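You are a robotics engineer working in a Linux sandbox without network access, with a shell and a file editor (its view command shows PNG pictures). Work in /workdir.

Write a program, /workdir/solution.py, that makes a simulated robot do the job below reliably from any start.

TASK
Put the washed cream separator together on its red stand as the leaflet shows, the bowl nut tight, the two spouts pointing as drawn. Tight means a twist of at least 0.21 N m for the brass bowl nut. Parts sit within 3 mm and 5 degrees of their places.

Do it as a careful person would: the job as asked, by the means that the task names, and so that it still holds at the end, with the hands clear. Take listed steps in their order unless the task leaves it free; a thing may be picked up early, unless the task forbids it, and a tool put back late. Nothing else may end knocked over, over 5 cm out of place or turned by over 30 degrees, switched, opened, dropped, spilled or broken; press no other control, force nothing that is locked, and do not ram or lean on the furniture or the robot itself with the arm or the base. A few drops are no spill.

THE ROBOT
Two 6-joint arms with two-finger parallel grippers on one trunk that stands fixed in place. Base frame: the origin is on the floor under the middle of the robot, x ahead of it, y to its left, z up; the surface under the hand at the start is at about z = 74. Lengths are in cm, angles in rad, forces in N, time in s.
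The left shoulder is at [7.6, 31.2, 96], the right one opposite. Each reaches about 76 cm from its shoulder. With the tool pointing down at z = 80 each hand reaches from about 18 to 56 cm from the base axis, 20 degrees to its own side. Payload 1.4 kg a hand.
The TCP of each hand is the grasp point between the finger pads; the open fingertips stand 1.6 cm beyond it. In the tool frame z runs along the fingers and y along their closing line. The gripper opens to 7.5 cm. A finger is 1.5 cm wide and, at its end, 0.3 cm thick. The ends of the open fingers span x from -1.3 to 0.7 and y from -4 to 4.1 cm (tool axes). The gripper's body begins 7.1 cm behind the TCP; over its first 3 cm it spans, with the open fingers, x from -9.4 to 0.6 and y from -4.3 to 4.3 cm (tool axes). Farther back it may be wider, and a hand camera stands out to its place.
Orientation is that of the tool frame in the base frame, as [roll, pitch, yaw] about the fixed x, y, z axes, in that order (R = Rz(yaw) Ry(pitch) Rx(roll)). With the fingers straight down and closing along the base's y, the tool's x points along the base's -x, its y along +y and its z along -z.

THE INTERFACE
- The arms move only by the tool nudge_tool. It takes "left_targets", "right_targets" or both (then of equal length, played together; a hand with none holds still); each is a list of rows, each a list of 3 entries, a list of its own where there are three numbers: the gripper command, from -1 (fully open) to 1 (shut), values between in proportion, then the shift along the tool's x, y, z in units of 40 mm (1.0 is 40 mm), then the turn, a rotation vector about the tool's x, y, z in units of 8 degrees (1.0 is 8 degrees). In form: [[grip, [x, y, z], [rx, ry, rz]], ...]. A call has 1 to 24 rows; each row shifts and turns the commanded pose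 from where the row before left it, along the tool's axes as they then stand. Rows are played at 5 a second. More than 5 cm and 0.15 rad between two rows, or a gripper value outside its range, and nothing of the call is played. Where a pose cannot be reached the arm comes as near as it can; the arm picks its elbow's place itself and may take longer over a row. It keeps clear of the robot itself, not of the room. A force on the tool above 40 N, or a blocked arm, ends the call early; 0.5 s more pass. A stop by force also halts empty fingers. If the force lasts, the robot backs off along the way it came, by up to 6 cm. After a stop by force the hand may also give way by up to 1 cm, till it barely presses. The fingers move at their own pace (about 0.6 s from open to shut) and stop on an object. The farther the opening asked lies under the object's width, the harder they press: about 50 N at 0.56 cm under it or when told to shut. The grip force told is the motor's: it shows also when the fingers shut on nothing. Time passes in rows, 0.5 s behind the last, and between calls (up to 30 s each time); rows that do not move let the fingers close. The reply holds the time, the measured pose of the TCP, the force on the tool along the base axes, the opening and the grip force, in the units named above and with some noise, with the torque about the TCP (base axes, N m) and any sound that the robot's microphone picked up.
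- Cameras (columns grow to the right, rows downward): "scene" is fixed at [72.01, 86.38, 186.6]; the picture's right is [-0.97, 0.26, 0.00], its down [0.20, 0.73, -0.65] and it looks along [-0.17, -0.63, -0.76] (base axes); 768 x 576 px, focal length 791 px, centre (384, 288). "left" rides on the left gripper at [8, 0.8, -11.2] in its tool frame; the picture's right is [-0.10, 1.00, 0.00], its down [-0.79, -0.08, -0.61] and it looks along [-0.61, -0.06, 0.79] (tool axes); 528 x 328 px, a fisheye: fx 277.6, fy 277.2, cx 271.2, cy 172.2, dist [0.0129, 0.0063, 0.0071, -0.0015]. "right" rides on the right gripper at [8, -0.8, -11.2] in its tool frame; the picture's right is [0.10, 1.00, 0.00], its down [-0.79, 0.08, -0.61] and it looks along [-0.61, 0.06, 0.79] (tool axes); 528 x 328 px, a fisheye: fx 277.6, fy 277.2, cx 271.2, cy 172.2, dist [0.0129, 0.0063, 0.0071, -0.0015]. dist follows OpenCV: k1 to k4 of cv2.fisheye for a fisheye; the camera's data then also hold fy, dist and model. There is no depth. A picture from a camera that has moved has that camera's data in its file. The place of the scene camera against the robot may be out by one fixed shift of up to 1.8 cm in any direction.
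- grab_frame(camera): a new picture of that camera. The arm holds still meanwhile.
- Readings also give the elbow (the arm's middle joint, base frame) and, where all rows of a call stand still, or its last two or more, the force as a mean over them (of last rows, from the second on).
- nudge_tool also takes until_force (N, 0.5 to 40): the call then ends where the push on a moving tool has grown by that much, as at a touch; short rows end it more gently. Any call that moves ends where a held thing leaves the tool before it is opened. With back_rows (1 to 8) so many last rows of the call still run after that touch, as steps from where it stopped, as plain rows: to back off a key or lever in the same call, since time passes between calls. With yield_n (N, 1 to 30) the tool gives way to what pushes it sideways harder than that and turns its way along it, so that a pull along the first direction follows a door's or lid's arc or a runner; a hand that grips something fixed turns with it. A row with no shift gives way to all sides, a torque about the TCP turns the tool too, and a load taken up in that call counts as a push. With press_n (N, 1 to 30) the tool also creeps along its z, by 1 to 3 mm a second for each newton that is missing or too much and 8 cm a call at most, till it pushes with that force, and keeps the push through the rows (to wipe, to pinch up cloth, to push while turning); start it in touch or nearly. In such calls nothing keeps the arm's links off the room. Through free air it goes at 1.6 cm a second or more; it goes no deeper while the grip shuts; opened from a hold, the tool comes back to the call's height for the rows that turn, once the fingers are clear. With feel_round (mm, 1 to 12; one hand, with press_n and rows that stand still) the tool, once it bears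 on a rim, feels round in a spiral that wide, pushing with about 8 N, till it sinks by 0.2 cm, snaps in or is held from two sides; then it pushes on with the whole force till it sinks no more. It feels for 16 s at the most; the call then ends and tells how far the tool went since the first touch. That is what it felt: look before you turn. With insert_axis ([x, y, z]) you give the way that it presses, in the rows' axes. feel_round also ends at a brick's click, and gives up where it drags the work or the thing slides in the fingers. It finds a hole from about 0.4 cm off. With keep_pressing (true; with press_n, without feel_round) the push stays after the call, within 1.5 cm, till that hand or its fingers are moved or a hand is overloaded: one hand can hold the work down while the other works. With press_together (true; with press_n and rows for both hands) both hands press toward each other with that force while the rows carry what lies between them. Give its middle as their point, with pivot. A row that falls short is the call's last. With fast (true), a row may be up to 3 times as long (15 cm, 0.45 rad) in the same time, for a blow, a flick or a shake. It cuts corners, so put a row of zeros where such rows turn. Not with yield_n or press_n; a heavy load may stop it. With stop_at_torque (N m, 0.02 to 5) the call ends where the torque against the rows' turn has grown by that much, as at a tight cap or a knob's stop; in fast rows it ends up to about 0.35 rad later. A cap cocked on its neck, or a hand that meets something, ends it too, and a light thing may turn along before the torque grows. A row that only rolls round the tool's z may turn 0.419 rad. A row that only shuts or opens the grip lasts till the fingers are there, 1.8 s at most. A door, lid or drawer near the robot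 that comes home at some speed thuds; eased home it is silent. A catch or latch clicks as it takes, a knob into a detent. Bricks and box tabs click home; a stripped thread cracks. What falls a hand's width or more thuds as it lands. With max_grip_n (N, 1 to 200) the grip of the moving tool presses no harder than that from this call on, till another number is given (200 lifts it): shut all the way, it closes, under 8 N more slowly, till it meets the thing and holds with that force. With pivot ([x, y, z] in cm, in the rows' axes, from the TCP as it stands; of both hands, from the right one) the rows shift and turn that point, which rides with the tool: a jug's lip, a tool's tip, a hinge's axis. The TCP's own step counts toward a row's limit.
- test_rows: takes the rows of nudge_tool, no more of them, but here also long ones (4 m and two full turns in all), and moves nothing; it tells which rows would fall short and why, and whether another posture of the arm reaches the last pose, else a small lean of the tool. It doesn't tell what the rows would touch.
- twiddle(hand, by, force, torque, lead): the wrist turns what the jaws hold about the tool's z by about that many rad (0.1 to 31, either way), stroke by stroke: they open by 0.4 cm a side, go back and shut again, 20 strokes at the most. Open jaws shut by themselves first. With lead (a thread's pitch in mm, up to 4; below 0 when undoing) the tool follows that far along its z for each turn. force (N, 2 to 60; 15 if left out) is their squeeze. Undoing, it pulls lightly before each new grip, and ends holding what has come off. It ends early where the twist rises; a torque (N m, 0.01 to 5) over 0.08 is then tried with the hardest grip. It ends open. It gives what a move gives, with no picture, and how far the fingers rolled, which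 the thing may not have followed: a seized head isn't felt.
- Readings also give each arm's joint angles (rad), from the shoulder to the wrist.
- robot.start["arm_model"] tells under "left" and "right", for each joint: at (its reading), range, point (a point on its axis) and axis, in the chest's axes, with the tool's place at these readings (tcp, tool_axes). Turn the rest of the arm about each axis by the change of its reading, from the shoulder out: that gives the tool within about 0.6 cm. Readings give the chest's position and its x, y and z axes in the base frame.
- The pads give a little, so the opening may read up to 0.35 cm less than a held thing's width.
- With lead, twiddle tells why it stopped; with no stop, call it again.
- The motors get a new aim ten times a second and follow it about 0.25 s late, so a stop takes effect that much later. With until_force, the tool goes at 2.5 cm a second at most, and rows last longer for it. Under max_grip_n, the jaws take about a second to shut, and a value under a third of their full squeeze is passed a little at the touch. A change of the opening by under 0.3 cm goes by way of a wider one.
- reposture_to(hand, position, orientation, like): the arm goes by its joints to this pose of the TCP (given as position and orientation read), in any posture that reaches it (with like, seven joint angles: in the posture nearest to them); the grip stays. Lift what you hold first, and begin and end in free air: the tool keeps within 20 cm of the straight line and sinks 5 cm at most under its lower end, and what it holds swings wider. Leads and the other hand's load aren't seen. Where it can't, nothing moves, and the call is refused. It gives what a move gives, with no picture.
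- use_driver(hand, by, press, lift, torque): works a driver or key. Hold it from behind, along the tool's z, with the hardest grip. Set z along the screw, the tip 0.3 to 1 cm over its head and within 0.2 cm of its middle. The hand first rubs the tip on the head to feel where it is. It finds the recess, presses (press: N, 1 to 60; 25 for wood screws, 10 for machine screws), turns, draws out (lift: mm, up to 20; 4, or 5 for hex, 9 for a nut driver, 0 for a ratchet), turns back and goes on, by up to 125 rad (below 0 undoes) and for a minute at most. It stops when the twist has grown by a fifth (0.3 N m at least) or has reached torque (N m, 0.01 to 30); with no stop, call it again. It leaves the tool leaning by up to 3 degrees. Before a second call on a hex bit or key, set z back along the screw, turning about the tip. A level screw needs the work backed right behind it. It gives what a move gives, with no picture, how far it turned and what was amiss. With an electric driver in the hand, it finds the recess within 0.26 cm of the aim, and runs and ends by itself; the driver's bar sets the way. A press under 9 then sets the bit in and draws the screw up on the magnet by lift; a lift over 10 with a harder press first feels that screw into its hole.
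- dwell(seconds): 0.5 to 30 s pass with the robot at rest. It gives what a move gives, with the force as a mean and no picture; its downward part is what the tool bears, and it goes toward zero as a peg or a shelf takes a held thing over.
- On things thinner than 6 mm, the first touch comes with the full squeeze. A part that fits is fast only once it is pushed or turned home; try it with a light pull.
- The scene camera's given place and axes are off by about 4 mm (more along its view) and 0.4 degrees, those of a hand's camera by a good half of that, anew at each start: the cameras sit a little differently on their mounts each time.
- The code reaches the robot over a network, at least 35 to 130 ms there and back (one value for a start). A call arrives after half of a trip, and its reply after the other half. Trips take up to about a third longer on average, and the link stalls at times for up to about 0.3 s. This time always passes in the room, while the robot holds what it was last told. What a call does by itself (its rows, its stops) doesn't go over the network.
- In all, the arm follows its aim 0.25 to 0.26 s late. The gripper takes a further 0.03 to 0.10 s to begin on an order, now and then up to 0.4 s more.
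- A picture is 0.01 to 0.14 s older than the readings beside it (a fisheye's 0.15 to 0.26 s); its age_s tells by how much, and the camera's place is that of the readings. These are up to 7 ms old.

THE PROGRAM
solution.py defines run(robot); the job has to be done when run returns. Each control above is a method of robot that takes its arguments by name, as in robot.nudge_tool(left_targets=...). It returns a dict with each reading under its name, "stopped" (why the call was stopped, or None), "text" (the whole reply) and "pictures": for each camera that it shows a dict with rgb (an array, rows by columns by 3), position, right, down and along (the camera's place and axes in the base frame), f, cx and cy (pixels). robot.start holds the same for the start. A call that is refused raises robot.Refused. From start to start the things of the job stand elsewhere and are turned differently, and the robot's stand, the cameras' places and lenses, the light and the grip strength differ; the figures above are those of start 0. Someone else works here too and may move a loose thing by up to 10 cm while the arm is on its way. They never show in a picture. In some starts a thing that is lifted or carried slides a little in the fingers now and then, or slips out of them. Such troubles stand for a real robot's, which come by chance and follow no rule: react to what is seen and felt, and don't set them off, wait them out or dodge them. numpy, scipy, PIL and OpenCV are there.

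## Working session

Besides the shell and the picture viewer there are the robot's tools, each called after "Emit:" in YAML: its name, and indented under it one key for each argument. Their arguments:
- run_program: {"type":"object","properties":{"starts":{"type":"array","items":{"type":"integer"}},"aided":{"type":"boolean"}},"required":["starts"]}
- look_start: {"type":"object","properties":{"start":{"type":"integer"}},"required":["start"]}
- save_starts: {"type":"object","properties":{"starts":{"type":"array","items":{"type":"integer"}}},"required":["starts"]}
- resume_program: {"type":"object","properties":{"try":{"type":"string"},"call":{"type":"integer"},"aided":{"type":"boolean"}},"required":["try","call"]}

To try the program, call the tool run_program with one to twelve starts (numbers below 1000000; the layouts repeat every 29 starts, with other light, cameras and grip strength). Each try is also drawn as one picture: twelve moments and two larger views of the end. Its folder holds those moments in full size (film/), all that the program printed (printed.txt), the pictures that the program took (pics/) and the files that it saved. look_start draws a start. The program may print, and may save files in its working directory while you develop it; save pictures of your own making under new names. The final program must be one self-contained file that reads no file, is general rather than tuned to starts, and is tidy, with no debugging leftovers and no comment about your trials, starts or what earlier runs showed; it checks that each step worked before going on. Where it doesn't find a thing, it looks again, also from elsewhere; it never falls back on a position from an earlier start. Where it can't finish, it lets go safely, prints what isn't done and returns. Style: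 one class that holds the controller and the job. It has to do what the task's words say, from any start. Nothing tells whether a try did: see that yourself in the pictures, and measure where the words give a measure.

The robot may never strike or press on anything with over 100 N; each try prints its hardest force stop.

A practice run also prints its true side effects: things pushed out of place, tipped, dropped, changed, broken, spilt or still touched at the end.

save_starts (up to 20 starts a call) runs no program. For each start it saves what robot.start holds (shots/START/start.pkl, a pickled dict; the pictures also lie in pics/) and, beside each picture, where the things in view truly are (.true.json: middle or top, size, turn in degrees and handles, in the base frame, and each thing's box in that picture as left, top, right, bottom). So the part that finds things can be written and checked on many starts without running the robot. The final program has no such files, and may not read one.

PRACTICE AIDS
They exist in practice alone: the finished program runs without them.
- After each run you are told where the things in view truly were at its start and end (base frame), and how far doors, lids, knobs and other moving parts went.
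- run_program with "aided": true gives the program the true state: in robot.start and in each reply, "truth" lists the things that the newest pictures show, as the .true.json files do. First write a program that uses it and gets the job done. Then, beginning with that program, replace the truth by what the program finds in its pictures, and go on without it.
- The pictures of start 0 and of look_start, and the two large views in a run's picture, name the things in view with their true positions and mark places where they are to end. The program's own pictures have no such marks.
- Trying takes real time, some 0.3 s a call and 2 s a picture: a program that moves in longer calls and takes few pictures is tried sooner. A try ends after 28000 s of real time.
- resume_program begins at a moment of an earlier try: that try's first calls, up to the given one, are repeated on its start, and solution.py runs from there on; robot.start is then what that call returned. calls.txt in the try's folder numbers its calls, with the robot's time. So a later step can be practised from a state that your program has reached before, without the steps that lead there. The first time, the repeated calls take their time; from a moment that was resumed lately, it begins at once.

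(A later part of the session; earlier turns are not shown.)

```bash
cd /workdir; grep -nE "PRINT|STEP|MISFIT|LOWER|POINT|PLAN|END" runs/027_start0/trace.txt | sed -n '20,200p' | cut -c1-200
```

```text
56:PLAN base right cost 0.02 tilt 40 askew 15 floor 5.6 (-0.5 -0.0 7.1) 1.2s
61:PRINT Trying again: the base is not where it was.
62:PLAN base left cost 0.05 tilt 50 askew 12 floor 5.6 (-0.3 -0.0 7.0) 0.6s
92:LOWER base True (0, 0)
96:MISFIT base 0.16 (-0.03 -0.00 -0.00) lean (0.5 0.6) base(46.28 -7.56 81.80) TRUE(0.32 0.46 -0.00) tilt0
99:STEP ring t 144
100:PLAN ring right cost 0.12 tilt 45 askew 2 floor 0.1 (-0.8 -0.0 1.5) 0.3s
128:LOWER ring True (0, 0)
131:MISFIT ring 0.68 (0.10 0.08 -0.09) lean (2.0) ring(46.41 -7.51 82.53) TRUE(0.39 0.61 0.07) tilt0
134:STEP holder t 203
135:PLAN holder left cost 0.19 tilt 55 askew -59 floor 2.1 (-0.5 -0.0 3.4) 0.8s
164:LOWER holder True (0, 0)
167:MISFIT holder 0.12 (-0.11 0.10 -0.01) lean (0.6) holder(46.26 -7.41 83.02) TRUE(0.34 0.41 -0.02) tilt0
170:STEP silver disc t 256
171:PLAN silver disc right cost 0.03 tilt 45 askew 0 floor -0.6 (-0.8 -0.0 0.9) 0.5s
199:LOWER silver disc True (0, 0)
202:MISFIT silver disc 0.40 (-0.21 -0.10 -0.40) lean (3.0) silver disc(46.15 -7.62 83.02) TRUE(0.45 0.52 0.38) tilt0
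205:STEP silver disc t 308
206:PLAN silver disc left cost 0.01 tilt 40 askew -5 floor -0.6 (-0.7 -0.0 0.9) 1.4s
237:LOWER silver disc True (0, 0)
240:MISFIT silver disc 0.17 (-0.07 -0.02 -0.06) lean (1.3) silver disc(46.34 -7.57 83.76) TRUE(0.26 0.57 0.04) tilt0
243:STEP silver disc t 360
244:PLAN silver disc left cost 0.01 tilt 35 askew -12 floor -0.6 (-0.7 -0.0 1.0) 0.5s
276:LOWER silver disc True (0, 0)
279:MISFIT silver disc 0.17 (-0.04 0.07 -0.04) lean (1.2) silver disc(46.38 -7.45 84.16) TRUE(0.22 0.55 0.04) tilt0
282:STEP silver disc t 406
283:PLAN silver disc left cost 0.00 tilt 35 askew -1 floor -0.6 (-0.7 -0.0 1.0) 0.2s
313:LOWER silver disc True (0, 0)
316:MISFIT silver disc 0.16 (-0.15 -0.05 -0.03) lean (1.2) silver disc(46.24 -7.56 84.54) TRUE(0.26 0.46 0.06) tilt0
319:STEP silver disc t 453
320:PLAN silver disc left cost 0.00 tilt 35 askew 1 floor -0.6 (-0.7 -0.0 1.0) 0.8s
352:LOWER silver disc True (0, 0)
355:MISFIT silver disc 0.17 (-0.10 0.05 -0.02) lean (1.2) silver disc(46.29 -7.45 84.94) TRUE(0.21 0.45 -0.04) tilt0
358:STEP silver disc t 501
359:PLAN silver disc left cost 0.02 tilt 40 askew -5 floor -0.6 (-0.7 -0.0 0.9) 0.3s
391:LOWER silver disc True (0, 0)
394:MISFIT silver disc 0.17 (-0.03 0.01 -0.04) lean (1.3) silver disc(46.39 -7.50 85.31) TRUE(0.21 0.50 -0.01) tilt0
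397:STEP brass disc t 549
398:PLAN brass disc left cost 0.00 tilt 35 askew 3 floor -0.6 (-0.7 -0.0 1.0) 0.8s
420:LOWER brass disc True (0, 0)
423:MISFIT brass disc 0.10 (-0.07 -0.02 -0.06) lean (0.8) brass disc(46.35 -7.53 85.67) TRUE(0.15 0.53 0.03) tilt0
426:STEP hood t 588
427:PLAN hood right cost 0.03 tilt 40 askew -13 floor 0.8 (-0.6 -0.0 2.3) 0.6s
452:LOWER hood True (0, 0)
455:MISFIT hood 1.29 (0.02 0.25 -0.10) lean (3.9) hood(46.49 -7.26 83.03) TRUE(0.21 0.26 0.07) tilt0
457:PLAN hood right cost 0.02 tilt 40 askew 1 floor 0.8 (-0.6 -0.0 2.3) 0.8s
482:LOWER hood True (0, 0)
485:MISFIT hood 0.41 (0.09 0.05 0.03) lean (0.8) hood(46.59 -7.48 83.15) TRUE(0.11 0.48 -0.05) tilt1
488:STEP nut t 676
489:PLAN nut left cost 1.68 tilt 52 askew -90 floor 0.4 (-0.8 -0.0 1.8) 0.6s
498:PRINT Trying again: the left arm stopped on its way.
499:PLAN nut left cost 2.08 tilt 52 askew -90 floor 0.4 (-0.8 -0.0 1.8) 0.5s
506:PRINT Trying again: the left arm stopped on its way.
507:PLAN nut left cost 2.48 tilt 52 askew -90 floor 0.4 (-0.8 -0.0 1.8) 0.4s
514:PRINT Trying again: the left arm stopped on its way.
515:PLAN nut left cost 2.88 tilt 52 askew -90 floor 0.4 (-0.8 -0.0 1.8) 0.3s
522:PRINT Trying again: the left arm stopped on its way.
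523:PLAN nut left cost 3.28 tilt 52 askew -90 floor 0.4 (-0.8 -0.0 1.8) 0.3s
532:PRINT Trying again: the left arm stopped on its way.
533:PLAN nut left cost 3.71 tilt 52 askew -90 floor 0.4 (-0.8 -0.0 1.8) 0.4s
542:PRINT Trying again: the left arm stopped on its way.
543:PLAN nut left cost 4.14 tilt 52 askew -90 floor 0.4 (-0.8 -0.0 1.8) 0.4s
567:LOWER nut True (0, 0)
570:MISFIT nut 1.47 (-0.05 -0.09 -0.04) lean (4.4) nut(46.44 -7.63 89.99) TRUE(0.16 0.63 0.01) tilt0 yaw-15.0 base(46.6 -7.0 81.8) t0 y-61.0
572:PLAN nut right cost 0.00 tilt 30 askew 1 floor 0.4 (-0.6 -0.0 2.1) 0.3s
595:LOWER nut True (0, 0)
598:MISFIT nut 0.34 (0.05 0.01 -0.03) lean (1.0) nut(46.56 -7.56 90.00) TRUE(0.04 0.46 -0.00) tilt0 yaw-15.0 base(46.6 -7.1 81.8) t0 y-60.0
601:TURNPLAN cost 2.8 turner right tilt 20 from 81 by 100 | hold tilt 78 askew 23 back 0.4 1.1s
740:STEP white spout t 1133
741:PLAN white spout left cost 8.64 tilt 72 askew -9 floor 5.1 (-0.4 -5.6 6.1) 1.5s
757:PRINT Trying again: the fingers missed the white spout.
758:PLAN white spout left cost 8.75 tilt 72 askew -29 floor 5.1 (-0.4 -5.6 6.1) 1.5s
764:PRINT Trying again: the white spout is not where it was.
794:PLAN white spout right cost 0.95 tilt 68 askew 27 floor 5.1 (-0.4 5.6 6.2) 1.0s
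827:LOWER white spout True (0, 0)
831:MISFIT white spout 0.54 (0.10 -0.06 0.04) lean (0.7 0.3) white spout(46.42 -7.80 81.06) yaw45.1±0.5 TRUE(0.26 0.68 -0.06) tilt0 yaw45.0
833:POINT 1.1 stand 134.0±0.5 white spout(46.42 -7.80 81.06) yaw45.1±0.5 TRUE(0.26 0.68 -0.06) tilt0 yaw45.0
835:STEP yellow spout t 1262
836:PLAN yellow spout right cost 0.50 tilt 15 askew -102 floor 1.9 (-0.5 5.6 3.6) 0.5s
869:LOWER yellow spout True (0, 0)
873:MISFIT yellow spout 0.54 (0.17 -0.05 0.00) lean (0.2 0.3) yellow spout(46.54 -7.82 87.02) yaw-135.9±0.5 TRUE(0.34 0.56 -0.02) tilt0 yaw-137.0
875:POINT 0.3 stand 133.9±0.5 yellow spout(46.54 -7.82 87.02) yaw-135.9±0.5 TRUE(0.34 0.56 -0.02) tilt0 yaw-137.0
877:STEP chamber t 1312
878:PLAN chamber right cost 0.00 tilt 30 askew 4 floor 1.7 (-0.5 -5.6 3.3) 0.7s
903:LOWER chamber True (0, 0)
907:MISFIT chamber 0.21 (0.07 -0.06 0.05) lean (0.1 0.3) chamber(46.47 -7.81 90.47) TRUE(0.23 0.61 -0.07) tilt0
910:STEP float t 1347
911:PLAN float right cost 0.03 tilt 25 askew -6 floor 0.8 (-0.6 -0.0 2.5) 0.3s
938:LOWER float True (0, 0)
941:MISFIT float 0.37 (0.05 -0.13 0.11) lean (0.6) float(46.46 -7.93 91.53) TRUE(0.24 0.83 -0.13) tilt0
944:STEP tank t 1386
945:PLAN tank right cost 0.00 tilt 32 askew -2 floor 6.2 (-0.5 -8.3 7.8) 0.2s
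975:LOWER tank True (0, 0)
979:MISFIT tank 0.38 (0.10 -0.01 0.08) lean (0.1 0.2) tank(46.62 -7.88 93.49) TRUE(0.18 0.78 -0.09) tilt0
982:STEP plug t 1426
983:PLAN plug right cost 0.05 tilt 45 askew -31 floor 7.7 (-0.6 -0.0 9.2) 0.2s
1012:LOWER plug True (0, 0)
1016:MISFIT plug None (0.11 0.00 -0.01) lean () plug(46.62 -7.86 94.40) TRUE(3.48 -34.84 -20.30) tilt93
1022:MISFIT plug None (0.11 0.00 -0.01) lean () plug(46.62 -7.87 94.40) TRUE(7.08 -36.83 -21.30) tilt86
1027:MISFIT plug None (0.11 0.00 -0.01) lean () plug(46.62 -7.86 94.40) TRUE(7.08 -36.84 -21.30) tilt86
1035:PRINT The cream separator is put together.
1039:END stand(46.50 -7.79 74.01) yaw134.0±0.5 (0.00 0.00 0.00)
1040:END float(46.54 -7.87 91.46) TRUE(-6.44 -26.03 -15.76) tilt0 (0.04 -0.08 17.45)
1041:END chamber(46.49 -7.87 90.49) TRUE(-5.59 -23.73 -16.49) tilt0 (-0.01 -0.08 16.48)
1042:END yellow spout(46.54 -7.89 87.04) yaw-136.2±0.5 TRUE(-11.24 -14.00 -16.94) tilt47 yaw-129.0 (0.03 -0.10 13.03)
1043:END nut(46.49 -7.73 89.20) TRUE(-8.19 -8.47 -14.30) tilt95 yaw-47.0 base(34.9 -17.3 72.3) t95 y90.0 (-0.01 0.05 15.18)
1044:END silver disc(46.43 -7.78 83.78) (-0.08 0.01 9.77)
1045:END silver disc(46.43 -7.78 83.40) (-0.08 0.01 9.39)
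1046:END ring(46.49 -7.72 82.65) TRUE(-14.79 -10.58 -9.55) tilt95 (-0.01 0.07 8.64)
1047:END silver disc(46.43 -7.78 84.54) (-0.08 0.01 10.53)
1048:END silver disc(46.43 -7.78 84.93) (-0.08 0.01 10.91)
1049:END silver disc(46.43 -7.78 85.31) (-0.08 0.01 11.29)
1050:END brass disc(46.43 -7.78 85.69) (-0.08 0.01 11.68)
1051:END silver disc(46.43 -7.78 84.16) (-0.08 0.01 10.15)
1052:END tank(46.61 -7.79 93.50) TRUE(-7.91 -32.91 -21.30) tilt25 (0.11 0.00 19.49)
1053:END holder(46.43 -7.78 83.03) (-0.08 0.01 9.01)
1054:END hood(46.55 -7.75 83.16) TRUE(-11.75 -9.45 -10.06) tilt95 (0.05 0.04 9.14)
1055:END base(46.43 -7.78 81.84) TRUE(-11.53 -9.52 -9.54) tilt95 (-0.08 0.01 7.82)
1056:END white spout(46.60 -8.07 81.07) yaw172.0±0.8 TRUE(7.87 -14.04 -11.37) tilt80 yaw-50.0 (0.09 -0.28 7.06)
1057:END plug(46.61 -7.78 94.40) TRUE(7.09 -36.92 -21.30) tilt86 (0.11 0.00 20.39)
1058:PRINT calls 818 real 2909 cpu 260 MB 336
```

View /workdir/runs/027_start0/film.png

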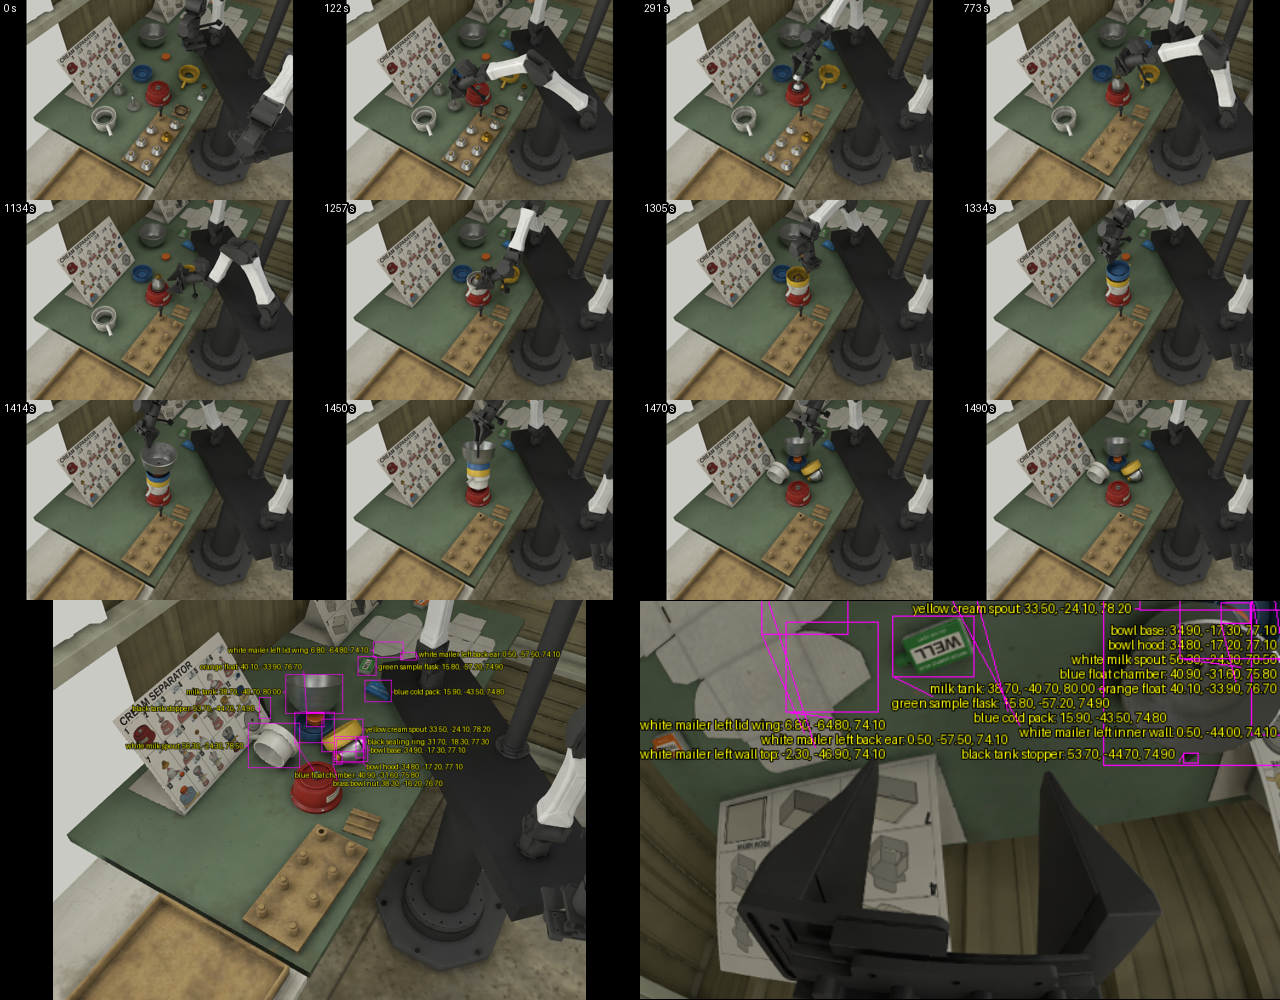

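```bash
cd /workdir; sed -n '976,1036p' runs/027_start0/trace.txt | cut -c1-260; cat runs/027_start0/printed.txt | tail -30
```

```text
773   r open F(6 1 2) Tz0.0/0.0 w2.13 g0.0 
774 LOOK right ok 1 lost [] True 0.54 tank(46.62 -7.91 93.51) TRUE(0.18 0.81 -0.11) tilt0
775 LOOK scene ok 5 lost [] True 0.59 tank(46.62 -7.89 93.49) TRUE(0.18 0.79 -0.09) tilt0
MISFIT tank 0.38 (0.10 -0.01 0.08) lean (0.1 0.2) tank(46.62 -7.88 93.49) TRUE(0.18 0.78 -0.09) tilt0
776   r withdraw (48.9 -15.7 105.0) miss (-0.17 -0.04 -0.19) (-0.4 0.7 -0.0) F(-5 -1 -4) Tz-0.01/0.02 w2.13 g0.0 
CK 16 776
STEP plug t 1426
PLAN plug right cost 0.05 tilt 45 askew -31 floor 7.7 (-0.6 -0.0 9.2) 0.2s
    route risk 1.06 legs 3 top 108 0.8s
777   r travel (48.7 7.4 88.6) miss (0.29 -0.18 -0.27) (-0.1 0.3 -1.2) F(-0 -0 1) Tz0.0/0.0 w3.95 g0.0 
778 LOOK right ok 4 lost [] True 0.60 plug(49.29 7.50 75.61) TRUE(0.11 0.80 -0.21) tilt0
779   r pick (48.7 7.4 87.0) miss (0.16 -0.16 -0.12) (0.3 -0.2 -0.4) F(0 1 1) Tz0.04/0.02 w3.95 g0.1 
780   r settle (48.7 7.4 87.0) miss (-0.08 0.03 0.18) (-0.0 0.1 -0.1) F(-1 0 1) Tz0.0/0.05 w3.95 g0.1 
781   r pick (48.7 7.4 84.8) miss (-0.00 -0.08 -0.15) (0.0 -0.0 -0.1) F(0 0 1) Tz0.07/0.03 w3.95 g0.0 
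782   r shut F(-4 -5 1) Tz-0.01/-0.03 w2.09 g23.9 
783   r pick (48.8 7.5 88.2) miss (0.22 0.12 0.27) (0.2 -0.0 -0.0) F(-0 0 -3) Tz-0.01/-0.02 w2.09 g23.1 
784 LOOK right ok 4 lost [] True 0.63 plug(48.98 7.41 78.66) lean2.3 TRUE(0.32 0.69 -0.26) tilt1
785 LOOK scene ok 4 lost [] None - plug(48.99 7.41 78.66) lean2.3 TRUE(0.31 0.69 -0.26) tilt1
    route risk 1.31 legs 3 top 116 0.9s
786   r travel (45.9 -8.2 113.1) miss (0.57 -0.43 -0.14) (-0.0 -0.1 -1.0) F(-2 -1 -2) Tz-0.04/0.0 w2.09 g23.6 
787 LOOK right ok 1 lost ['tank0.11'] True 0.66 plug(46.33 -7.12 103.93) lean1.1 TRUE(-0.23 0.62 -0.23) tilt2
788 LOOK scene ok 4 lost ['tank0.12'] True 0.59 plug(46.01 -7.26 103.97) lean0.3 TRUE(0.09 0.76 -0.17) tilt2
789   r lower (45.8 -8.3 111.7) miss (-0.14 0.07 0.00) (0.0 0.1 -0.3) F(3 2 3) Tz0.01/0.03 w2.09 g23.4 
790 LOOK right ok 1 lost ['tank0.10'] True 0.57 plug(46.97 -7.82 102.39) lean0.3 TRUE(-0.17 0.72 -0.19) tilt2
791 LOOK scene ok 5 lost ['tank0.13'] True 0.65 plug(46.82 -7.88 102.41) lean0.5 TRUE(-0.02 0.78 -0.21) tilt2
792   r settle (45.8 -8.4 111.6) miss (-0.10 0.01 -0.15) (0.1 0.3 -0.4) F(-1 0 0) Tz0.06/0.02 w2.09 g23.7 
793   r settle (45.8 -8.4 111.6) miss (-0.03 0.04 -0.06) (0.1 0.1 0.2) F(-2 -2 -4) Tz0.07/-0.02 w2.09 g23.3 
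794   r lower (45.8 -8.4 106.2) miss (0.08 0.13 0.30) (0.3 -0.6 0.3) F(4 2 2) Tz-0.02/0.01 w2.09 g23.9 
795 LOOK right ok 1 lost ['tank0.08'] True 0.71 plug(46.49 -8.08 96.51) lean0.7 TRUE(0.11 0.68 -0.21) tilt1
796 LOOK scene ok 2 lost ['chamber0.14', 'yellow spout0.10', 'tank0.11', 'white spout0.26'] True 0.43 plug(46.54 -8.05 96.52) lean0.3 TRUE(0.06 0.65 -0.22) tilt1
797   r settle (45.8 -8.4 106.0) miss (-0.02 0.01 -0.09) (-0.1 0.2 0.2) F(3 3 2) Tz0.01/0.0 w2.09 g23.9 
798   r lower (45.8 -8.4 104.3) miss (-0.02 -0.08 0.05) (-0.3 -0.1 -0.1) F(-1 0 -0) Tz0.0/-0.02 w2.09 g23.9 
799   r lower (45.8 -8.4 103.9) miss (-0.00 -0.07 -0.00) (-0.1 -0.3 -0.0) F(3 1 1) Tz-0.01/0.0 w2.09 g23.2 
800 LOOK right ok 1 lost ['tank0.06'] True 0.70 plug(46.71 -7.68 94.53) lean0.5 TRUE(-0.11 0.48 -0.23) tilt1
801 LOOK scene ok 2 lost ['chamber0.14', 'yellow spout0.15', 'tank0.12', 'white spout0.23'] True 0.40 plug(46.65 -7.71 94.57) lean0.5 TRUE(-0.05 0.51 -0.27) tilt1
802   r settle (45.7 -8.4 104.1) miss (-0.06 0.01 -0.01) (-0.1 0.5 -0.1) F(-1 -1 -3) Tz0.02/0.02 w2.09 g23.1 
LOWER plug True (0, 0)
803   r open F(3 1 2) Tz0.01/0.01 w4.0 g0.1 heard: thud, thud
804 LOOK right ok 0 lost ['tank0.06', 'plug0.12'] False 0.12 plug(46.62 -7.86 94.40) TRUE(0.58 -21.14 -18.40) tilt52
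805 LOOK scene ok 1 lost ['chamber0.15', 'yellow spout0.15', 'tank0.12', 'plug0.14', 'white spout0.26'] False 0.14 plug(46.62 -7.86 94.40) TRUE(3.48 -34.84 -20.30) tilt93
MISFIT plug None (0.11 0.00 -0.01) lean () plug(46.62 -7.86 94.40) TRUE(3.48 -34.84 -20.30) tilt93
806   r withdraw (45.8 -8.4 106.9) miss (-0.12 -0.13 -0.06) (-0.2 0.4 -0.2) F(-4 -3 -4) Tz-0.02/-0.01 w4.0 g0.1 
    route risk 0.59 legs 2 top 110 0.1s
807   r travel (41.4 -10.9 109.5) miss (0.26 -0.20 -0.19) (0.0 0.9 -1.0) F(-3 -2 -5) Tz-0.04/0.01 w7.48 g0.1 
808 LOOK right ok 0 lost ['tank0.05', 'plug0.13'] False 0.13 plug(46.62 -7.87 94.40) TRUE(7.08 -36.83 -21.30) tilt86
809 LOOK scene ok 1 lost ['yellow spout0.16', 'tank0.11', 'plug0.13', 'white spout0.25'] False 0.13 plug(46.62 -7.87 94.40) TRUE(7.08 -36.83 -21.30) tilt86
MISFIT plug None (0.11 0.00 -0.01) lean () plug(46.62 -7.87 94.40) TRUE(7.08 -36.83 -21.30) tilt86
    route risk 0.05 legs 1 top 114 0.1s
810   r travel (35.5 -14.3 114.5) miss (0.19 0.21 0.10) (0.1 0.2 -1.0) F(2 2 3) Tz-0.05/0.04 w7.48 g0.1 
811 LOOK right ok 0 lost ['tank0.04', 'plug0.12'] False 0.12 plug(46.62 -7.86 94.40) TRUE(7.08 -36.84 -21.30) tilt86
812 LOOK scene ok 1 lost ['yellow spout0.15', 'tank0.13', 'plug0.28', 'white spout0.24'] False 0.28 plug(46.62 -7.86 94.40) TRUE(7.08 -36.84 -21.30) tilt86
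MISFIT plug None (0.11 0.00 -0.01) lean () plug(46.62 -7.86 94.40) TRUE(7.08 -36.84 -21.30) tilt86
    route risk 0.09 legs 2 top 114 0.2s
813   r travel (17.0 -53.6 100.0) miss (-1.03 0.25 -0.17) (0.4 0.5 -1.6) F(-1 2 -1) Tz0.03/0.0 w7.48 g0.0 
814 LOOK scene ok 1 lost ['chamber0.15', 'yellow spout0.17', 'tank0.10', 'white spout0.24'] None - plug(46.62 -7.86 94.40) TRUE(7.08 -36.84 -21.30) tilt86
    route risk 0.07 legs 2 top 100 0.2s
815   r travel (32.6 -16.0 88.9) miss (-0.00 0.12 -0.28) (-0.0 0.3 -1.3) F(0 -0 2) Tz0.02/0.01 w7.48 g0.1 
816 LOOK right ok 1 lost ['chamber0.02', 'yellow spout0.08', 'white spout0.21'] None - plug(46.62 -7.78 94.40) TRUE(7.08 -36.92 -21.30) tilt86
CK 17 816
PRINT The cream separator is put together.
    route risk 0.09 legs 2 top 100 0.1s
Trying again: the base is not where it was.
Trying again: the left arm stopped on its way.
Trying again: the left arm stopped on its way.
Trying again: the left arm stopped on its way.
Trying again: the left arm stopped on its way.
Trying again: the left arm stopped on its way.
Trying again: the left arm stopped on its way.
Trying again: the fingers missed the white spout.
Trying again: the white spout is not where it was.
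The cream separator is put together.
calls 818 real 2909 cpu 260 MB 336
```

```bash
cd /workdir; for s in 3 10 12 16 18 20 28; do echo == $s; n=$(grep -n "STEP plug" runs/027_start$s/trace.txt | cut -d: -f1); tail -n +$n runs/027_start$s/trace.txt | grep -v "^END\|route risk" | cut -c1-220 | awk '/ lower | settle |LOWER|MISFIT|PRINT|open/' | head -40; done
```

```text
== 3
678   l settle (42.7 14.1 84.6) miss (-0.12 -0.01 -0.01) (0.0 0.1 -0.2) F(-1 1 -2) Tz0.05/-0.02 w4.01 g0.1 
679   l settle (42.7 14.1 84.6) miss (-0.11 -0.02 -0.02) (0.0 0.3 -0.2) F(2 -0 -2) Tz0.01/-0.03 w4.01 g0.0 
687   l lower (51.5 3.1 111.2) miss (-0.07 0.25 0.16) (0.4 -0.3 0.2) F(4 -2 2) Tz0.0/-0.04 w2.1 g23.6 
690   l settle (51.4 3.2 111.0) miss (0.04 0.08 0.04) (-0.0 -0.3 -0.1) F(4 -3 3) Tz0.0/-0.05 w2.1 g23.7 
691   l settle (51.4 3.2 111.0) miss (-0.05 -0.03 0.01) (-0.2 0.3 0.1) F(-0 2 -2) Tz0.0/-0.03 w2.08 g23.7 
692   l lower (51.4 3.2 105.6) miss (0.02 -0.09 -0.03) (-0.1 0.5 0.1) F(0 -1 -2) Tz0.05/-0.01 w2.08 g23.6 
695   l settle (51.4 3.3 105.4) miss (-0.01 -0.02 -0.17) (-0.1 0.5 0.1) F(-2 -0 -1) Tz0.04/-0.04 w2.08 g23.9 
696   l settle (51.4 3.3 105.4) miss (0.02 0.00 -0.16) (-0.2 0.1 0.1) F(-5 1 -2) Tz0.02/-0.06 w2.08 g23.3 
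697   l settle (51.4 3.3 105.4) miss (0.02 0.05 0.01) (0.0 -0.1 -0.1) F(0 -1 2) Tz-0.01/0.03 w2.08 g23.1 
698   l lower (51.4 3.3 103.8) miss (-0.17 0.15 -0.35) (0.5 0.7 -0.1) F(2 -1 2) Tz-0.03/-0.05 w2.08 g23.5 
699   l lower (51.4 3.3 103.4) miss (-0.19 0.15 -0.39) (0.6 0.7 -0.2) F(2 -1 2) Tz-0.01/-0.04 w2.08 g23.5 
701   l lower (51.4 3.3 103.4) miss (-0.20 0.08 -0.11) (0.6 0.5 -0.0) F(-1 2 -3) Tz-0.03/-0.05 w2.08 g23.3 
704   l settle (51.2 3.3 103.5) miss (-0.11 0.14 -0.10) (0.4 0.3 0.2) F(0 -0 -2) Tz-0.03/-0.04 w2.08 g23.3 
705   l settle (51.2 3.3 103.5) miss (-0.03 0.14 -0.10) (0.2 0.3 -0.1) F(1 -1 -2) Tz0.0/-0.02 w2.08 g23.4 
706   l settle (51.2 3.3 103.5) miss (-0.03 -0.16 -0.10) (0.1 -0.2 -0.2) F(-1 -1 -2) Tz0.01/-0.02 w2.08 g23.8 
LOWER plug True (0, 0)
707   l open F(1 -1 1) Tz-0.01/-0.03 w3.98 g0.0 
MISFIT plug 0.28 (0.03 -0.09 0.01) lean (2.9 5.7) plug(52.63 2.28 94.45) TRUE(0.77 0.42 -0.15) tilt6
PRINT The cream separator is put together.
PRINT calls 713 real 2666 cpu 165 MB 347
== 10
687   l lower (51.7 8.6 111.5) miss (-0.03 0.07 0.10) (0.2 -0.4 -0.6) F(2 -0 1) Tz0.04/0.02 w2.08 g22.6 
690   l settle (51.6 8.6 111.3) miss (-0.04 0.03 0.09) (-0.2 0.1 0.3) F(4 -2 3) Tz0.04/-0.01 w2.08 g21.9 
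691   l lower (51.6 8.6 105.9) miss (-0.04 0.06 -0.08) (-0.1 0.2 0.3) F(5 -2 2) Tz0.02/0.06 w2.08 g21.8 
694   l settle (51.6 8.6 105.7) miss (0.04 0.03 -0.00) (-0.1 0.1 0.0) F(-1 0 -1) Tz-0.02/0.0 w2.08 g22.0 
695   l lower (51.6 8.6 104.0) miss (-0.07 -0.03 -0.22) (-0.0 0.2 -0.1) F(1 -1 1) Tz-0.02/0.0 w2.08 g21.8 
696   l lower (51.6 8.6 103.6) miss (-0.02 0.02 -0.06) (0.1 0.4 0.0) F(1 -0 2) Tz-0.01/0.01 w2.08 g21.6 
699   l settle (51.6 8.6 103.5) miss (0.01 0.13 -0.01) (0.7 -0.7 0.2) F(3 -0 2) Tz-0.01/0.01 w2.08 g21.8 
700   l settle (51.6 8.6 103.5) miss (0.05 0.09 -0.02) (0.6 0.2 0.0) F(3 -1 3) Tz-0.07/0.01 w2.08 g22.5 
701   l settle (51.6 8.6 103.5) miss (0.00 -0.01 -0.01) (-0.1 0.2 -0.0) F(-4 2 -2) Tz0.01/0.03 w2.08 g22.3 
LOWER plug True (0, 0)
702   l open F(-4 2 -1) Tz0.0/0.03 w4.0 g0.0 
MISFIT plug None (-0.12 -0.05 -0.01) lean () plug(52.80 7.96 94.40) TRUE(0.30 0.04 0.00) tilt0
MISFIT plug 0.43 (-0.03 0.05 -0.10) lean (5.2) plug(52.90 8.08 94.31) TRUE(0.20 -0.08 0.09) tilt0
PRINT The cream separator is put together.
PRINT calls 710 real 2539 cpu 174 MB 355
== 12
945   l settle (50.2 20.0 84.5) miss (-0.06 0.05 -0.01) (-0.2 0.2 -0.0) F(-2 1 0) Tz-0.04/-0.01 w4.03 g0.0 
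953   l lower (57.7 7.9 111.4) miss (-0.04 0.02 -0.07) (0.1 -0.0 0.3) F(-1 0 -0) Tz-0.01/-0.02 w2.07 g23.0 
956   l settle (57.7 7.9 111.3) miss (0.01 0.13 0.38) (-0.5 -0.5 -0.1) F(6 -1 2) Tz0.0/0.02 w2.07 g23.1 
957   l settle (57.7 7.9 111.3) miss (0.00 -0.10 0.08) (-0.2 -0.3 -0.1) F(2 -1 -1) Tz0.03/0.03 w2.07 g23.4 
958   l settle (57.7 7.9 111.3) miss (0.01 -0.07 -0.15) (0.1 0.2 -0.1) F(5 -2 3) Tz0.03/-0.01 w2.07 g23.1 
959   l settle (57.7 7.9 111.3) miss (0.04 0.02 -0.07) (0.1 0.2 -0.1) F(4 -1 2) Tz0.02/0.02 w2.07 g22.3 
960   l lower (57.7 7.9 105.9) miss (-0.16 0.13 -0.16) (0.2 -0.0 0.2) F(1 -1 2) Tz0.02/0.04 w2.07 g23.3 
963   l settle (57.9 7.8 105.7) miss (0.01 0.14 -0.17) (0.4 0.4 0.2) F(-5 1 -2) Tz0.01/0.06 w2.07 g22.6 
964   l settle (57.9 7.8 105.7) miss (-0.00 0.05 -0.08) (0.3 0.4 -0.1) F(0 1 1) Tz-0.02/0.03 w2.07 g22.1 
965   l lower (57.9 7.8 104.1) miss (-0.49 0.16 -1.10) (0.7 2.1 -0.1) F(-1 0 5) Tz0.01/0.01 w2.06 g23.7 
966   l lower (57.9 7.8 103.7) miss (-0.61 0.25 -1.45) (0.9 2.6 -0.1) F(-2 1 7) Tz0.01/0.0 w2.06 g22.4 
968   l lower (57.9 7.8 103.7) miss (-0.37 0.20 -0.28) (0.1 0.9 -0.0) F(-0 0 -1) Tz-0.02/-0.01 w2.06 g22.7 
971   l lower (57.8 7.8 105.2) miss (0.29 0.02 -0.97) (0.6 0.4 0.5) F(1 0 2) Tz-0.01/-0.02 w2.06 g22.5 
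972   l lower (57.8 7.8 104.4) miss (0.05 0.25 -0.81) (0.8 1.2 0.6) F(-2 0 4) Tz-0.08/0.01 w2.06 g23.2 
973   l lower (57.8 7.8 104.0) miss (-0.05 0.30 -1.11) (1.2 2.0 0.6) F(1 0 2) Tz-0.07/0.01 w2.06 g22.6 
976   l lower (57.8 7.8 104.0) miss (0.05 0.11 -0.22) (0.6 0.4 0.2) F(-0 0 -0) Tz0.01/-0.01 w2.06 g22.6 
979   l settle (57.8 7.8 104.1) miss (0.03 0.05 -0.02) (-0.1 0.1 0.1) F(-4 1 -0) Tz-0.01/0.02 w2.06 g22.7 
LOWER plug True (0, 0)
980   l open F(-1 -1 -1) Tz0.01/0.01 w3.98 g0.1 
MISFIT plug None (-0.07 0.19 -0.04) lean () plug(57.74 7.93 94.40) TRUE(-0.94 1.07 -0.20) tilt109
MISFIT plug 0.33 (-0.10 0.13 0.10) lean (3.9) plug(57.71 7.89 94.53) TRUE(-0.91 1.11 -0.33) tilt109
PRINT The cream separator is put together.
PRINT calls 988 real 3375 cpu 203 MB 349
== 16
785   l lower (52.3 -1.5 111.2) miss (-0.16 0.00 0.47) (-0.4 -0.4 0.0) F(4 -3 2) Tz0.01/-0.02 w2.08 g21.5 
788   l settle (52.3 -1.4 111.0) miss (-0.05 -0.06 0.01) (0.0 0.2 -0.3) F(4 -3 2) Tz0.01/-0.02 w2.08 g22.1 
789   l settle (52.3 -1.4 111.0) miss (0.00 0.01 0.02) (0.2 0.1 0.1) F(-0 0 -2) Tz0.02/0.01 w2.08 g21.4 
790   l lower (52.3 -1.4 105.5) miss (-0.04 0.10 -0.44) (0.2 0.1 0.1) F(-3 3 -2) Tz-0.01/-0.01 w2.08 g22.0 
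793   l settle (52.4 -1.4 105.4) miss (-0.05 0.06 0.22) (-0.3 -0.3 -0.3) F(3 -3 2) Tz0.0/-0.02 w2.08 g21.7 
794   l settle (52.4 -1.4 105.4) miss (0.09 -0.06 0.16) (0.1 0.1 0.0) F(4 -4 1) Tz0.09/0.01 w2.08 g21.8 
795   l settle (52.4 -1.4 105.4) miss (-0.07 -0.01 -0.19) (0.4 0.4 0.0) F(-3 2 -2) Tz0.05/0.0 w2.08 g21.3 
796   l settle (52.4 -1.4 105.4) miss (-0.01 0.08 -0.24) (0.3 0.2 0.0) F(-4 2 -0) Tz0.01/0.0 w2.08 g21.6 
797   l lower (52.4 -1.4 103.8) miss (-0.00 0.02 -0.03) (-0.1 -0.1 0.0) F(1 0 2) Tz0.03/-0.02 w2.08 g21.3 
798   l lower (52.4 -1.4 103.4) miss (-0.03 -0.01 -0.07) (-0.0 0.0 0.0) F(-1 -0 2) Tz0.02/0.04 w2.08 g21.9 
LOWER plug True (0, 0)
801   l open F(-4 3 -1) Tz-0.03/0.01 w3.96 g0.0 
MISFIT plug None (0.07 0.23 -0.02) lean () plug(52.96 -1.93 94.40) TRUE(0.04 0.13 -0.00) tilt0
MISFIT plug 0.13 (0.04 0.19 -0.01) lean (3.7 1.5) plug(52.92 -1.97 94.42) TRUE(0.08 0.17 -0.02) tilt0
PRINT The cream separator is put together.
PRINT calls 810 real 2785 cpu 213 MB 341
== 18
600   r lower (41.9 -39.1 111.8) miss (-0.08 0.00 0.02) (0.0 -0.2 -0.2) F(3 -1 2) Tz-0.02/0.05 w2.09 g21.1 
603   r settle (41.8 -39.1 111.7) miss (0.05 -0.01 -0.06) (0.0 0.1 -0.4) F(4 -1 4) Tz0.03/0.0 w2.09 g21.1 
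604   r lower (41.8 -39.1 106.2) miss (-0.07 -0.11 0.06) (0.1 0.3 -0.1) F(4 -3 3) Tz0.05/-0.03 w2.09 g21.6 
607   r settle (41.9 -39.1 106.0) miss (0.02 -0.02 -0.02) (-0.4 -0.5 0.2) F(3 -1 2) Tz0.03/0.0 w2.09 g20.9 
608   r lower (41.9 -39.1 104.4) miss (-0.15 -0.02 -0.07) (0.1 0.8 0.1) F(3 -2 1) Tz0.02/-0.02 w2.09 g21.9 
609   r lower (41.9 -39.1 104.0) miss (-0.08 0.06 -0.12) (0.1 0.7 0.3) F(0 1 -0) Tz0.02/0.0 w2.09 g21.3 
612   r settle (41.8 -39.1 104.1) miss (-0.17 0.04 -0.04) (0.1 0.2 -0.1) F(-0 1 0) Tz-0.03/0.03 w2.09 g21.0 
613   r settle (41.8 -39.1 104.1) miss (-0.05 0.05 0.05) (0.0 0.0 -0.0) F(4 -0 3) Tz-0.05/0.02 w2.09 g21.1 
LOWER plug True (0, 0)
614   r open F(-0 0 1) Tz-0.04/0.01 w3.99 g0.1 
MISFIT plug 0.32 (0.09 -0.05 -0.03) lean (3.9) plug(43.06 -39.40 94.36) TRUE(0.14 0.60 0.04) tilt1
PRINT The cream separator is put together.
PRINT calls 620 real 2461 cpu 168 MB 328
== 20
729   l lower (47.1 3.6 111.5) miss (0.03 -0.12 0.22) (-0.5 -0.8 -0.2) F(4 -2 4) Tz0.03/-0.01 w2.09 g26.3 
732   l settle (47.2 3.6 111.4) miss (0.02 -0.04 0.06) (0.0 0.0 -0.1) F(4 -3 4) Tz0.02/0.02 w2.09 g26.4 
733   l lower (47.2 3.6 105.9) miss (-0.05 -0.02 0.06) (0.0 0.0 -0.1) F(3 -4 2) Tz0.02/-0.05 w2.09 g26.2 
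736   l lower (47.2 3.6 104.1) miss (-0.02 0.13 -0.13) (-0.3 0.0 0.1) F(3 -1 1) Tz0.01/-0.05 w2.09 g27.0 
737   l lower (47.2 3.6 103.7) miss (-0.05 -0.00 0.07) (0.1 0.4 -0.0) F(4 -3 3) Tz0.0/0.0 w2.09 g26.9 
LOWER plug True (0, 0)
740   l open F(-0 0 -2) Tz0.01/-0.03 w3.95 g0.1 
MISFIT plug 0.35 (0.15 0.32 0.10) lean (3.7) plug(47.84 3.12 94.53) TRUE(0.36 -0.02 -0.13) tilt0
PRINT The cream separator is put together.
PRINT calls 746 real 2812 cpu 174 MB 308
== 28
769   l settle (49.7 14.5 86.6) miss (-0.01 -0.03 0.05) (0.4 -0.0 0.4) F(1 -0 2) Tz0.04/0.01 w4.03 g0.1 
778   l lower (57.2 3.6 111.4) miss (-0.22 -0.03 0.20) (-0.1 -0.3 0.2) F(6 -3 3) Tz0.04/-0.01 w2.14 g21.4 
781   l settle (56.9 3.8 111.1) miss (-0.05 0.08 0.05) (-0.1 0.3 0.4) F(-1 0 -2) Tz-0.08/0.01 w2.14 g21.2 
782   l settle (56.9 3.8 111.1) miss (-0.10 0.08 -0.23) (0.1 0.4 0.0) F(-1 2 -3) Tz-0.03/-0.02 w2.14 g20.9 
783   l settle (56.9 3.8 111.1) miss (0.00 -0.01 -0.08) (0.1 0.1 0.0) F(2 -1 -0) Tz0.01/-0.02 w2.14 g20.9 
784   l lower (56.9 3.8 105.6) miss (0.15 -0.09 0.08) (-0.1 -0.4 0.0) F(4 -1 1) Tz0.02/-0.03 w2.11 g21.4 
787   l settle (56.7 4.0 105.4) miss (-0.02 0.11 -0.03) (-0.1 -0.2 -0.0) F(5 -2 1) Tz-0.05/0.0 w2.11 g21.0 
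788   l settle (56.7 4.0 105.4) miss (-0.00 0.02 0.00) (0.1 0.2 -0.1) F(6 -3 2) Tz0.0/0.0 w2.11 g21.3 
789   l lower (56.7 4.0 103.7) miss (-0.02 0.03 -0.47) (0.5 0.8 -0.0) F(1 -0 2) Tz0.02/0.0 w2.11 g20.8 
790   l lower (56.7 4.0 103.3) miss (-0.05 0.03 -0.47) (0.5 0.8 -0.1) F(1 -0 2) Tz0.01/0.02 w2.11 g20.8 
792   l lower (56.7 4.0 103.3) miss (0.06 0.08 -0.09) (0.3 0.5 0.1) F(-1 1 -2) Tz-0.04/-0.02 w2.11 g20.8 
795   l settle (56.6 4.1 103.4) miss (-0.14 -0.03 -0.09) (0.2 0.2 -0.0) F(-3 0 -0) Tz0.04/0.02 w2.11 g20.6 
796   l settle (56.6 4.1 103.4) miss (-0.12 -0.04 -0.08) (0.2 0.2 -0.0) F(3 -2 1) Tz0.05/0.03 w2.11 g20.8 
797   l settle (56.6 4.1 103.4) miss (-0.04 0.04 -0.15) (0.0 -0.1 0.1) F(-1 -0 -1) Tz0.0/0.01 w2.11 g20.9 
LOWER plug True (0, 0)
798   l open F(2 -1 0) Tz-0.02/-0.02 w4.01 g0.1 
MISFIT plug None (-0.06 0.44 -0.02) lean () plug(57.44 3.45 94.40) TRUE(0.16 0.15 -0.10) tilt5
MISFIT plug 0.20 (0.00 0.49 -0.09) lean (1.0 4.7) plug(57.51 3.51 94.33) TRUE(0.09 0.09 -0.03) tilt5
PRINT The cream separator is put together.
PRINT calls 807 real 2977 cpu 191 MB 362
```

```bash
cd /workdir/dev; cat ov.py lib.py ovc.py tr.py; python tr.py 027_start0 "tank,chamber,white spout,yellow spout,plug" 775 778 785 787 788 791 796 801
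```

```text
from lib import *
# ov.py run cols scale call...   (overlay after look; negative call = raw)
ims=[]
for i in map(int,sys.argv[4:]):
    A,c=at_view(sys.argv[1],abs(i)); v=A.look(c); sc=float(sys.argv[3])
    im=overlay(A,v,sc) if i>0 else cv2.resize(bright(v.rgb,.7),None,fx=sc,fy=sc,interpolation=cv2.INTER_CUBIC)
    cv2.putText(im,str(abs(i)),(4,16),0,.6,(0,255,255),1); ims.append(im)
mont(ims,'/workdir/v/a.jpg',int(sys.argv[2]))
import pickle,json,glob,sys,time,os
sys.path.insert(0,'/workdir/dev')
from mont import mont
_s=''.join(open(f).read() for f in sorted(glob.glob('/workdir/src/[a-m]_*.py')))+open('/workdir/dev/exp.py').read().replace("open('trace.txt','w',buffering=1)","sys.stdout")
open('/workdir/v/all.py','w').write(_s)
exec(compile(_s,'/workdir/v/all.py','exec'))
def shot_truth(s):
    out=[]
    for f in glob.glob(f'/workdir/shots/{s}/pics/*.true.json'):
        for t in truth_list(json.load(open(f))['things']):
            if not any(o[0]==t[0] and np.linalg.norm(o[1]-t[1])<1 for o in out): out.append(t[:3])
    return out
def overlay(A,view,sc=2,gam=.7,things=None):
    im=cv2.resize((255*(view.rgb[...,::-1]/255.)**gam).astype(np.uint8),None,fx=sc,fy=sc,interpolation=cv2.INTER_CUBIC)
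    for t in things or A.things:
        P,_=A.tracer(view,t)(A.thing_pose(t))
        for u in np.round((project(view,P)+.5)*sc-.5).astype(int): im[u[1],u[0]]=(255,0,255)
    return im
def rundir(run): return glob.glob(f'/workdir/runs/{run}' if '_' in run else f'/workdir/runs/{run}*')[0]
_L={}
def getlog(run):
    if run not in _L:
        _L.clear(); f=open(rundir(run)+'/log.pkl','rb'); L=pickle.load(f)
        if not isinstance(L,list):
            L=[L]
            try:
                while 1: L.append(pickle.load(f))
            except Exception: pass
        _L[run]=L
    return _L[run]
class Fake:
    n0=0; count=0; truth=[]; views=[]
    def __init__(s,r): s.r=r; s.truth=truth_list(r.get('truth',[]))
    def grab_frame(s,camera): return s.r
def at_view(run,i,cls=None):
    n,k,r,snap=getlog(run)[i]; return unsnap(snap,Fake(r),cls or Assembler),k['camera']
def replay_views(run):
    for i,(n,k,r,snap) in enumerate(getlog(run)):
        if n=='grab_frame' and snap: yield (i,*at_view(run,i))
def bright(im,g=.6): return (255*(im[...,::-1]/255.)**g).astype(np.uint8)
from lib import *
# ovc.py cols size run:call:kind ...  crop around a thing, raw and overlay
ims=[]; S=int(sys.argv[2])
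for a in sys.argv[3:]:
    run,i,kind=a.split(':'); A,c=at_view(run,int(i)); t=min(A.named(kind),key=lambda t:norm(A.thing_pose(t)[:3,3]-A.tool(c if c!='scene' else 'left')[:3,3])); v=A.look(c,[t])
    f=v.fits.get(t.slot.start); print(a,seen(v,t),f and round(f.score,2),f and f.points)
    px=project(v,transform(A.thing_pose(t),outer_points(kind))); lo,hi=px.min(0),px.max(0); m=(lo+hi)/2; r=(hi-lo).max()/2*1.15; sc=S/2/r
    M=np.array([[sc,0,S/2-sc*m[0]],[0,sc,S/2-sc*m[1]]]); im=cv2.warpAffine(bright(v.rgb,.7),M,(S,S),flags=cv2.INTER_CUBIC); ims.append(im.copy())
    P,_=A.tracer(v,t)(A.thing_pose(t))
    for u in (project(v,P)@M[:,:2].T+M[:,2]): cv2.circle(im,tuple(np.int32(u+.5)),1,(255,0,255),-1)
    cv2.putText(im,a[4:],(4,16),0,.5,(0,255,255),1); ims.append(im)
mont(ims,'/workdir/v/a.jpg',int(sys.argv[1]))
from lib import *
L=getlog(sys.argv[1])
for i in map(int,sys.argv[3:]):
    T=L[i][2].get('truth',[]); T=T['things'] if isinstance(T,dict) else T
    for t in T:
        if any(k in t['name'] for k in sys.argv[2].split(',')): print(i,{k:v for k,v in t.items() if k not in('box','size','handles')})
775 {'name': 'blue float chamber', 'centre': [46.7, -7.1, 92.2], 'yaw': 72.0, 'tilt': 0, 'foot_top_z': [90.4, 94.0]}
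775 {'name': 'milk tank', 'centre': [46.8, -7.1, 97.6], 'yaw': 15.0, 'tilt': 0, 'foot_top_z': [93.4, 101.9]}
775 {'name': 'black tank stopper', 'centre': [49.4, 8.3, 80.1], 'yaw': -137.0, 'tilt': 0, 'foot_top_z': [75.4, 84.9]}
778 {'name': 'blue float chamber', 'centre': [46.7, -7.1, 92.2], 'yaw': 72.0, 'tilt': 0, 'foot_top_z': [90.4, 94.0]}
778 {'name': 'milk tank', 'centre': [46.8, -7.1, 97.6], 'yaw': 15.0, 'tilt': 0, 'foot_top_z': [93.4, 101.9]}
778 {'name': 'black tank stopper', 'centre': [49.4, 8.3, 80.1], 'yaw': -137.0, 'tilt': 0, 'foot_top_z': [75.4, 84.9]}
785 {'name': 'blue float chamber', 'centre': [46.7, -7.1, 92.2], 'yaw': 72.0, 'tilt': 0, 'foot_top_z': [90.4, 94.0]}
785 {'name': 'milk tank', 'centre': [46.8, -7.1, 97.6], 'yaw': 15.0, 'tilt': 0, 'foot_top_z': [93.4, 101.9]}
785 {'name': 'black tank stopper', 'centre': [49.3, 8.1, 83.2], 'yaw': -137.0, 'tilt': 1, 'foot_top_z': [78.4, 88.0]}
787 {'name': 'blue float chamber', 'centre': [45.4, -11.5, 93.2], 'yaw': 72.0, 'tilt': 21, 'foot_top_z': [89.4, 96.9]}
787 {'name': 'milk tank', 'centre': [44.8, -13.5, 98.2], 'yaw': 14.0, 'tilt': 21, 'foot_top_z': [90.0, 106.4]}
787 {'name': 'black tank stopper', 'centre': [46.1, -6.5, 108.5], 'yaw': -115.0, 'tilt': 2, 'foot_top_z': [103.7, 113.3]}
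788 {'name': 'blue float chamber', 'centre': [45.4, -11.5, 93.2], 'yaw': 72.0, 'tilt': 21, 'foot_top_z': [89.4, 96.9]}
788 {'name': 'milk tank', 'centre': [44.8, -13.5, 98.2], 'yaw': 14.0, 'tilt': 21, 'foot_top_z': [90.0, 106.4]}
788 {'name': 'black tank stopper', 'centre': [46.1, -6.5, 108.6], 'yaw': -115.0, 'tilt': 2, 'foot_top_z': [103.8, 113.4]}
791 {'name': 'blue float chamber', 'centre': [45.2, -12.0, 93.2], 'yaw': 72.0, 'tilt': 23, 'foot_top_z': [89.2, 97.1]}
791 {'name': 'milk tank', 'centre': [44.6, -14.1, 98.1], 'yaw': 13.0, 'tilt': 23, 'foot_top_z': [89.5, 106.7]}
791 {'name': 'black tank stopper', 'centre': [46.8, -7.1, 107.0], 'yaw': -116.0, 'tilt': 2, 'foot_top_z': [102.2, 111.8]}
796 {'name': 'blue float chamber', 'centre': [40.9, -31.6, 75.8], 'yaw': 60.0, 'tilt': 0, 'foot_top_z': [74.0, 77.6]}
796 {'name': 'milk tank', 'centre': [38.7, -40.7, 80.0], 'yaw': -7.0, 'tilt': 25, 'foot_top_z': [72.2, 87.9]}
796 {'name': 'black tank stopper', 'centre': [46.6, -7.4, 101.0], 'yaw': -117.0, 'tilt': 1, 'foot_top_z': [96.3, 105.8]}
801 {'name': 'blue float chamber', 'centre': [40.9, -31.6, 75.8], 'yaw': 60.0, 'tilt': 0, 'foot_top_z': [74.0, 77.6]}
801 {'name': 'milk tank', 'centre': [38.7, -40.7, 80.0], 'yaw': -7.0, 'tilt': 25, 'foot_top_z': [72.2, 87.9]}
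801 {'name': 'black tank stopper', 'centre': [46.6, -7.2, 99.1], 'yaw': -117.0, 'tilt': 1, 'foot_top_z': [94.3, 103.9]}
```

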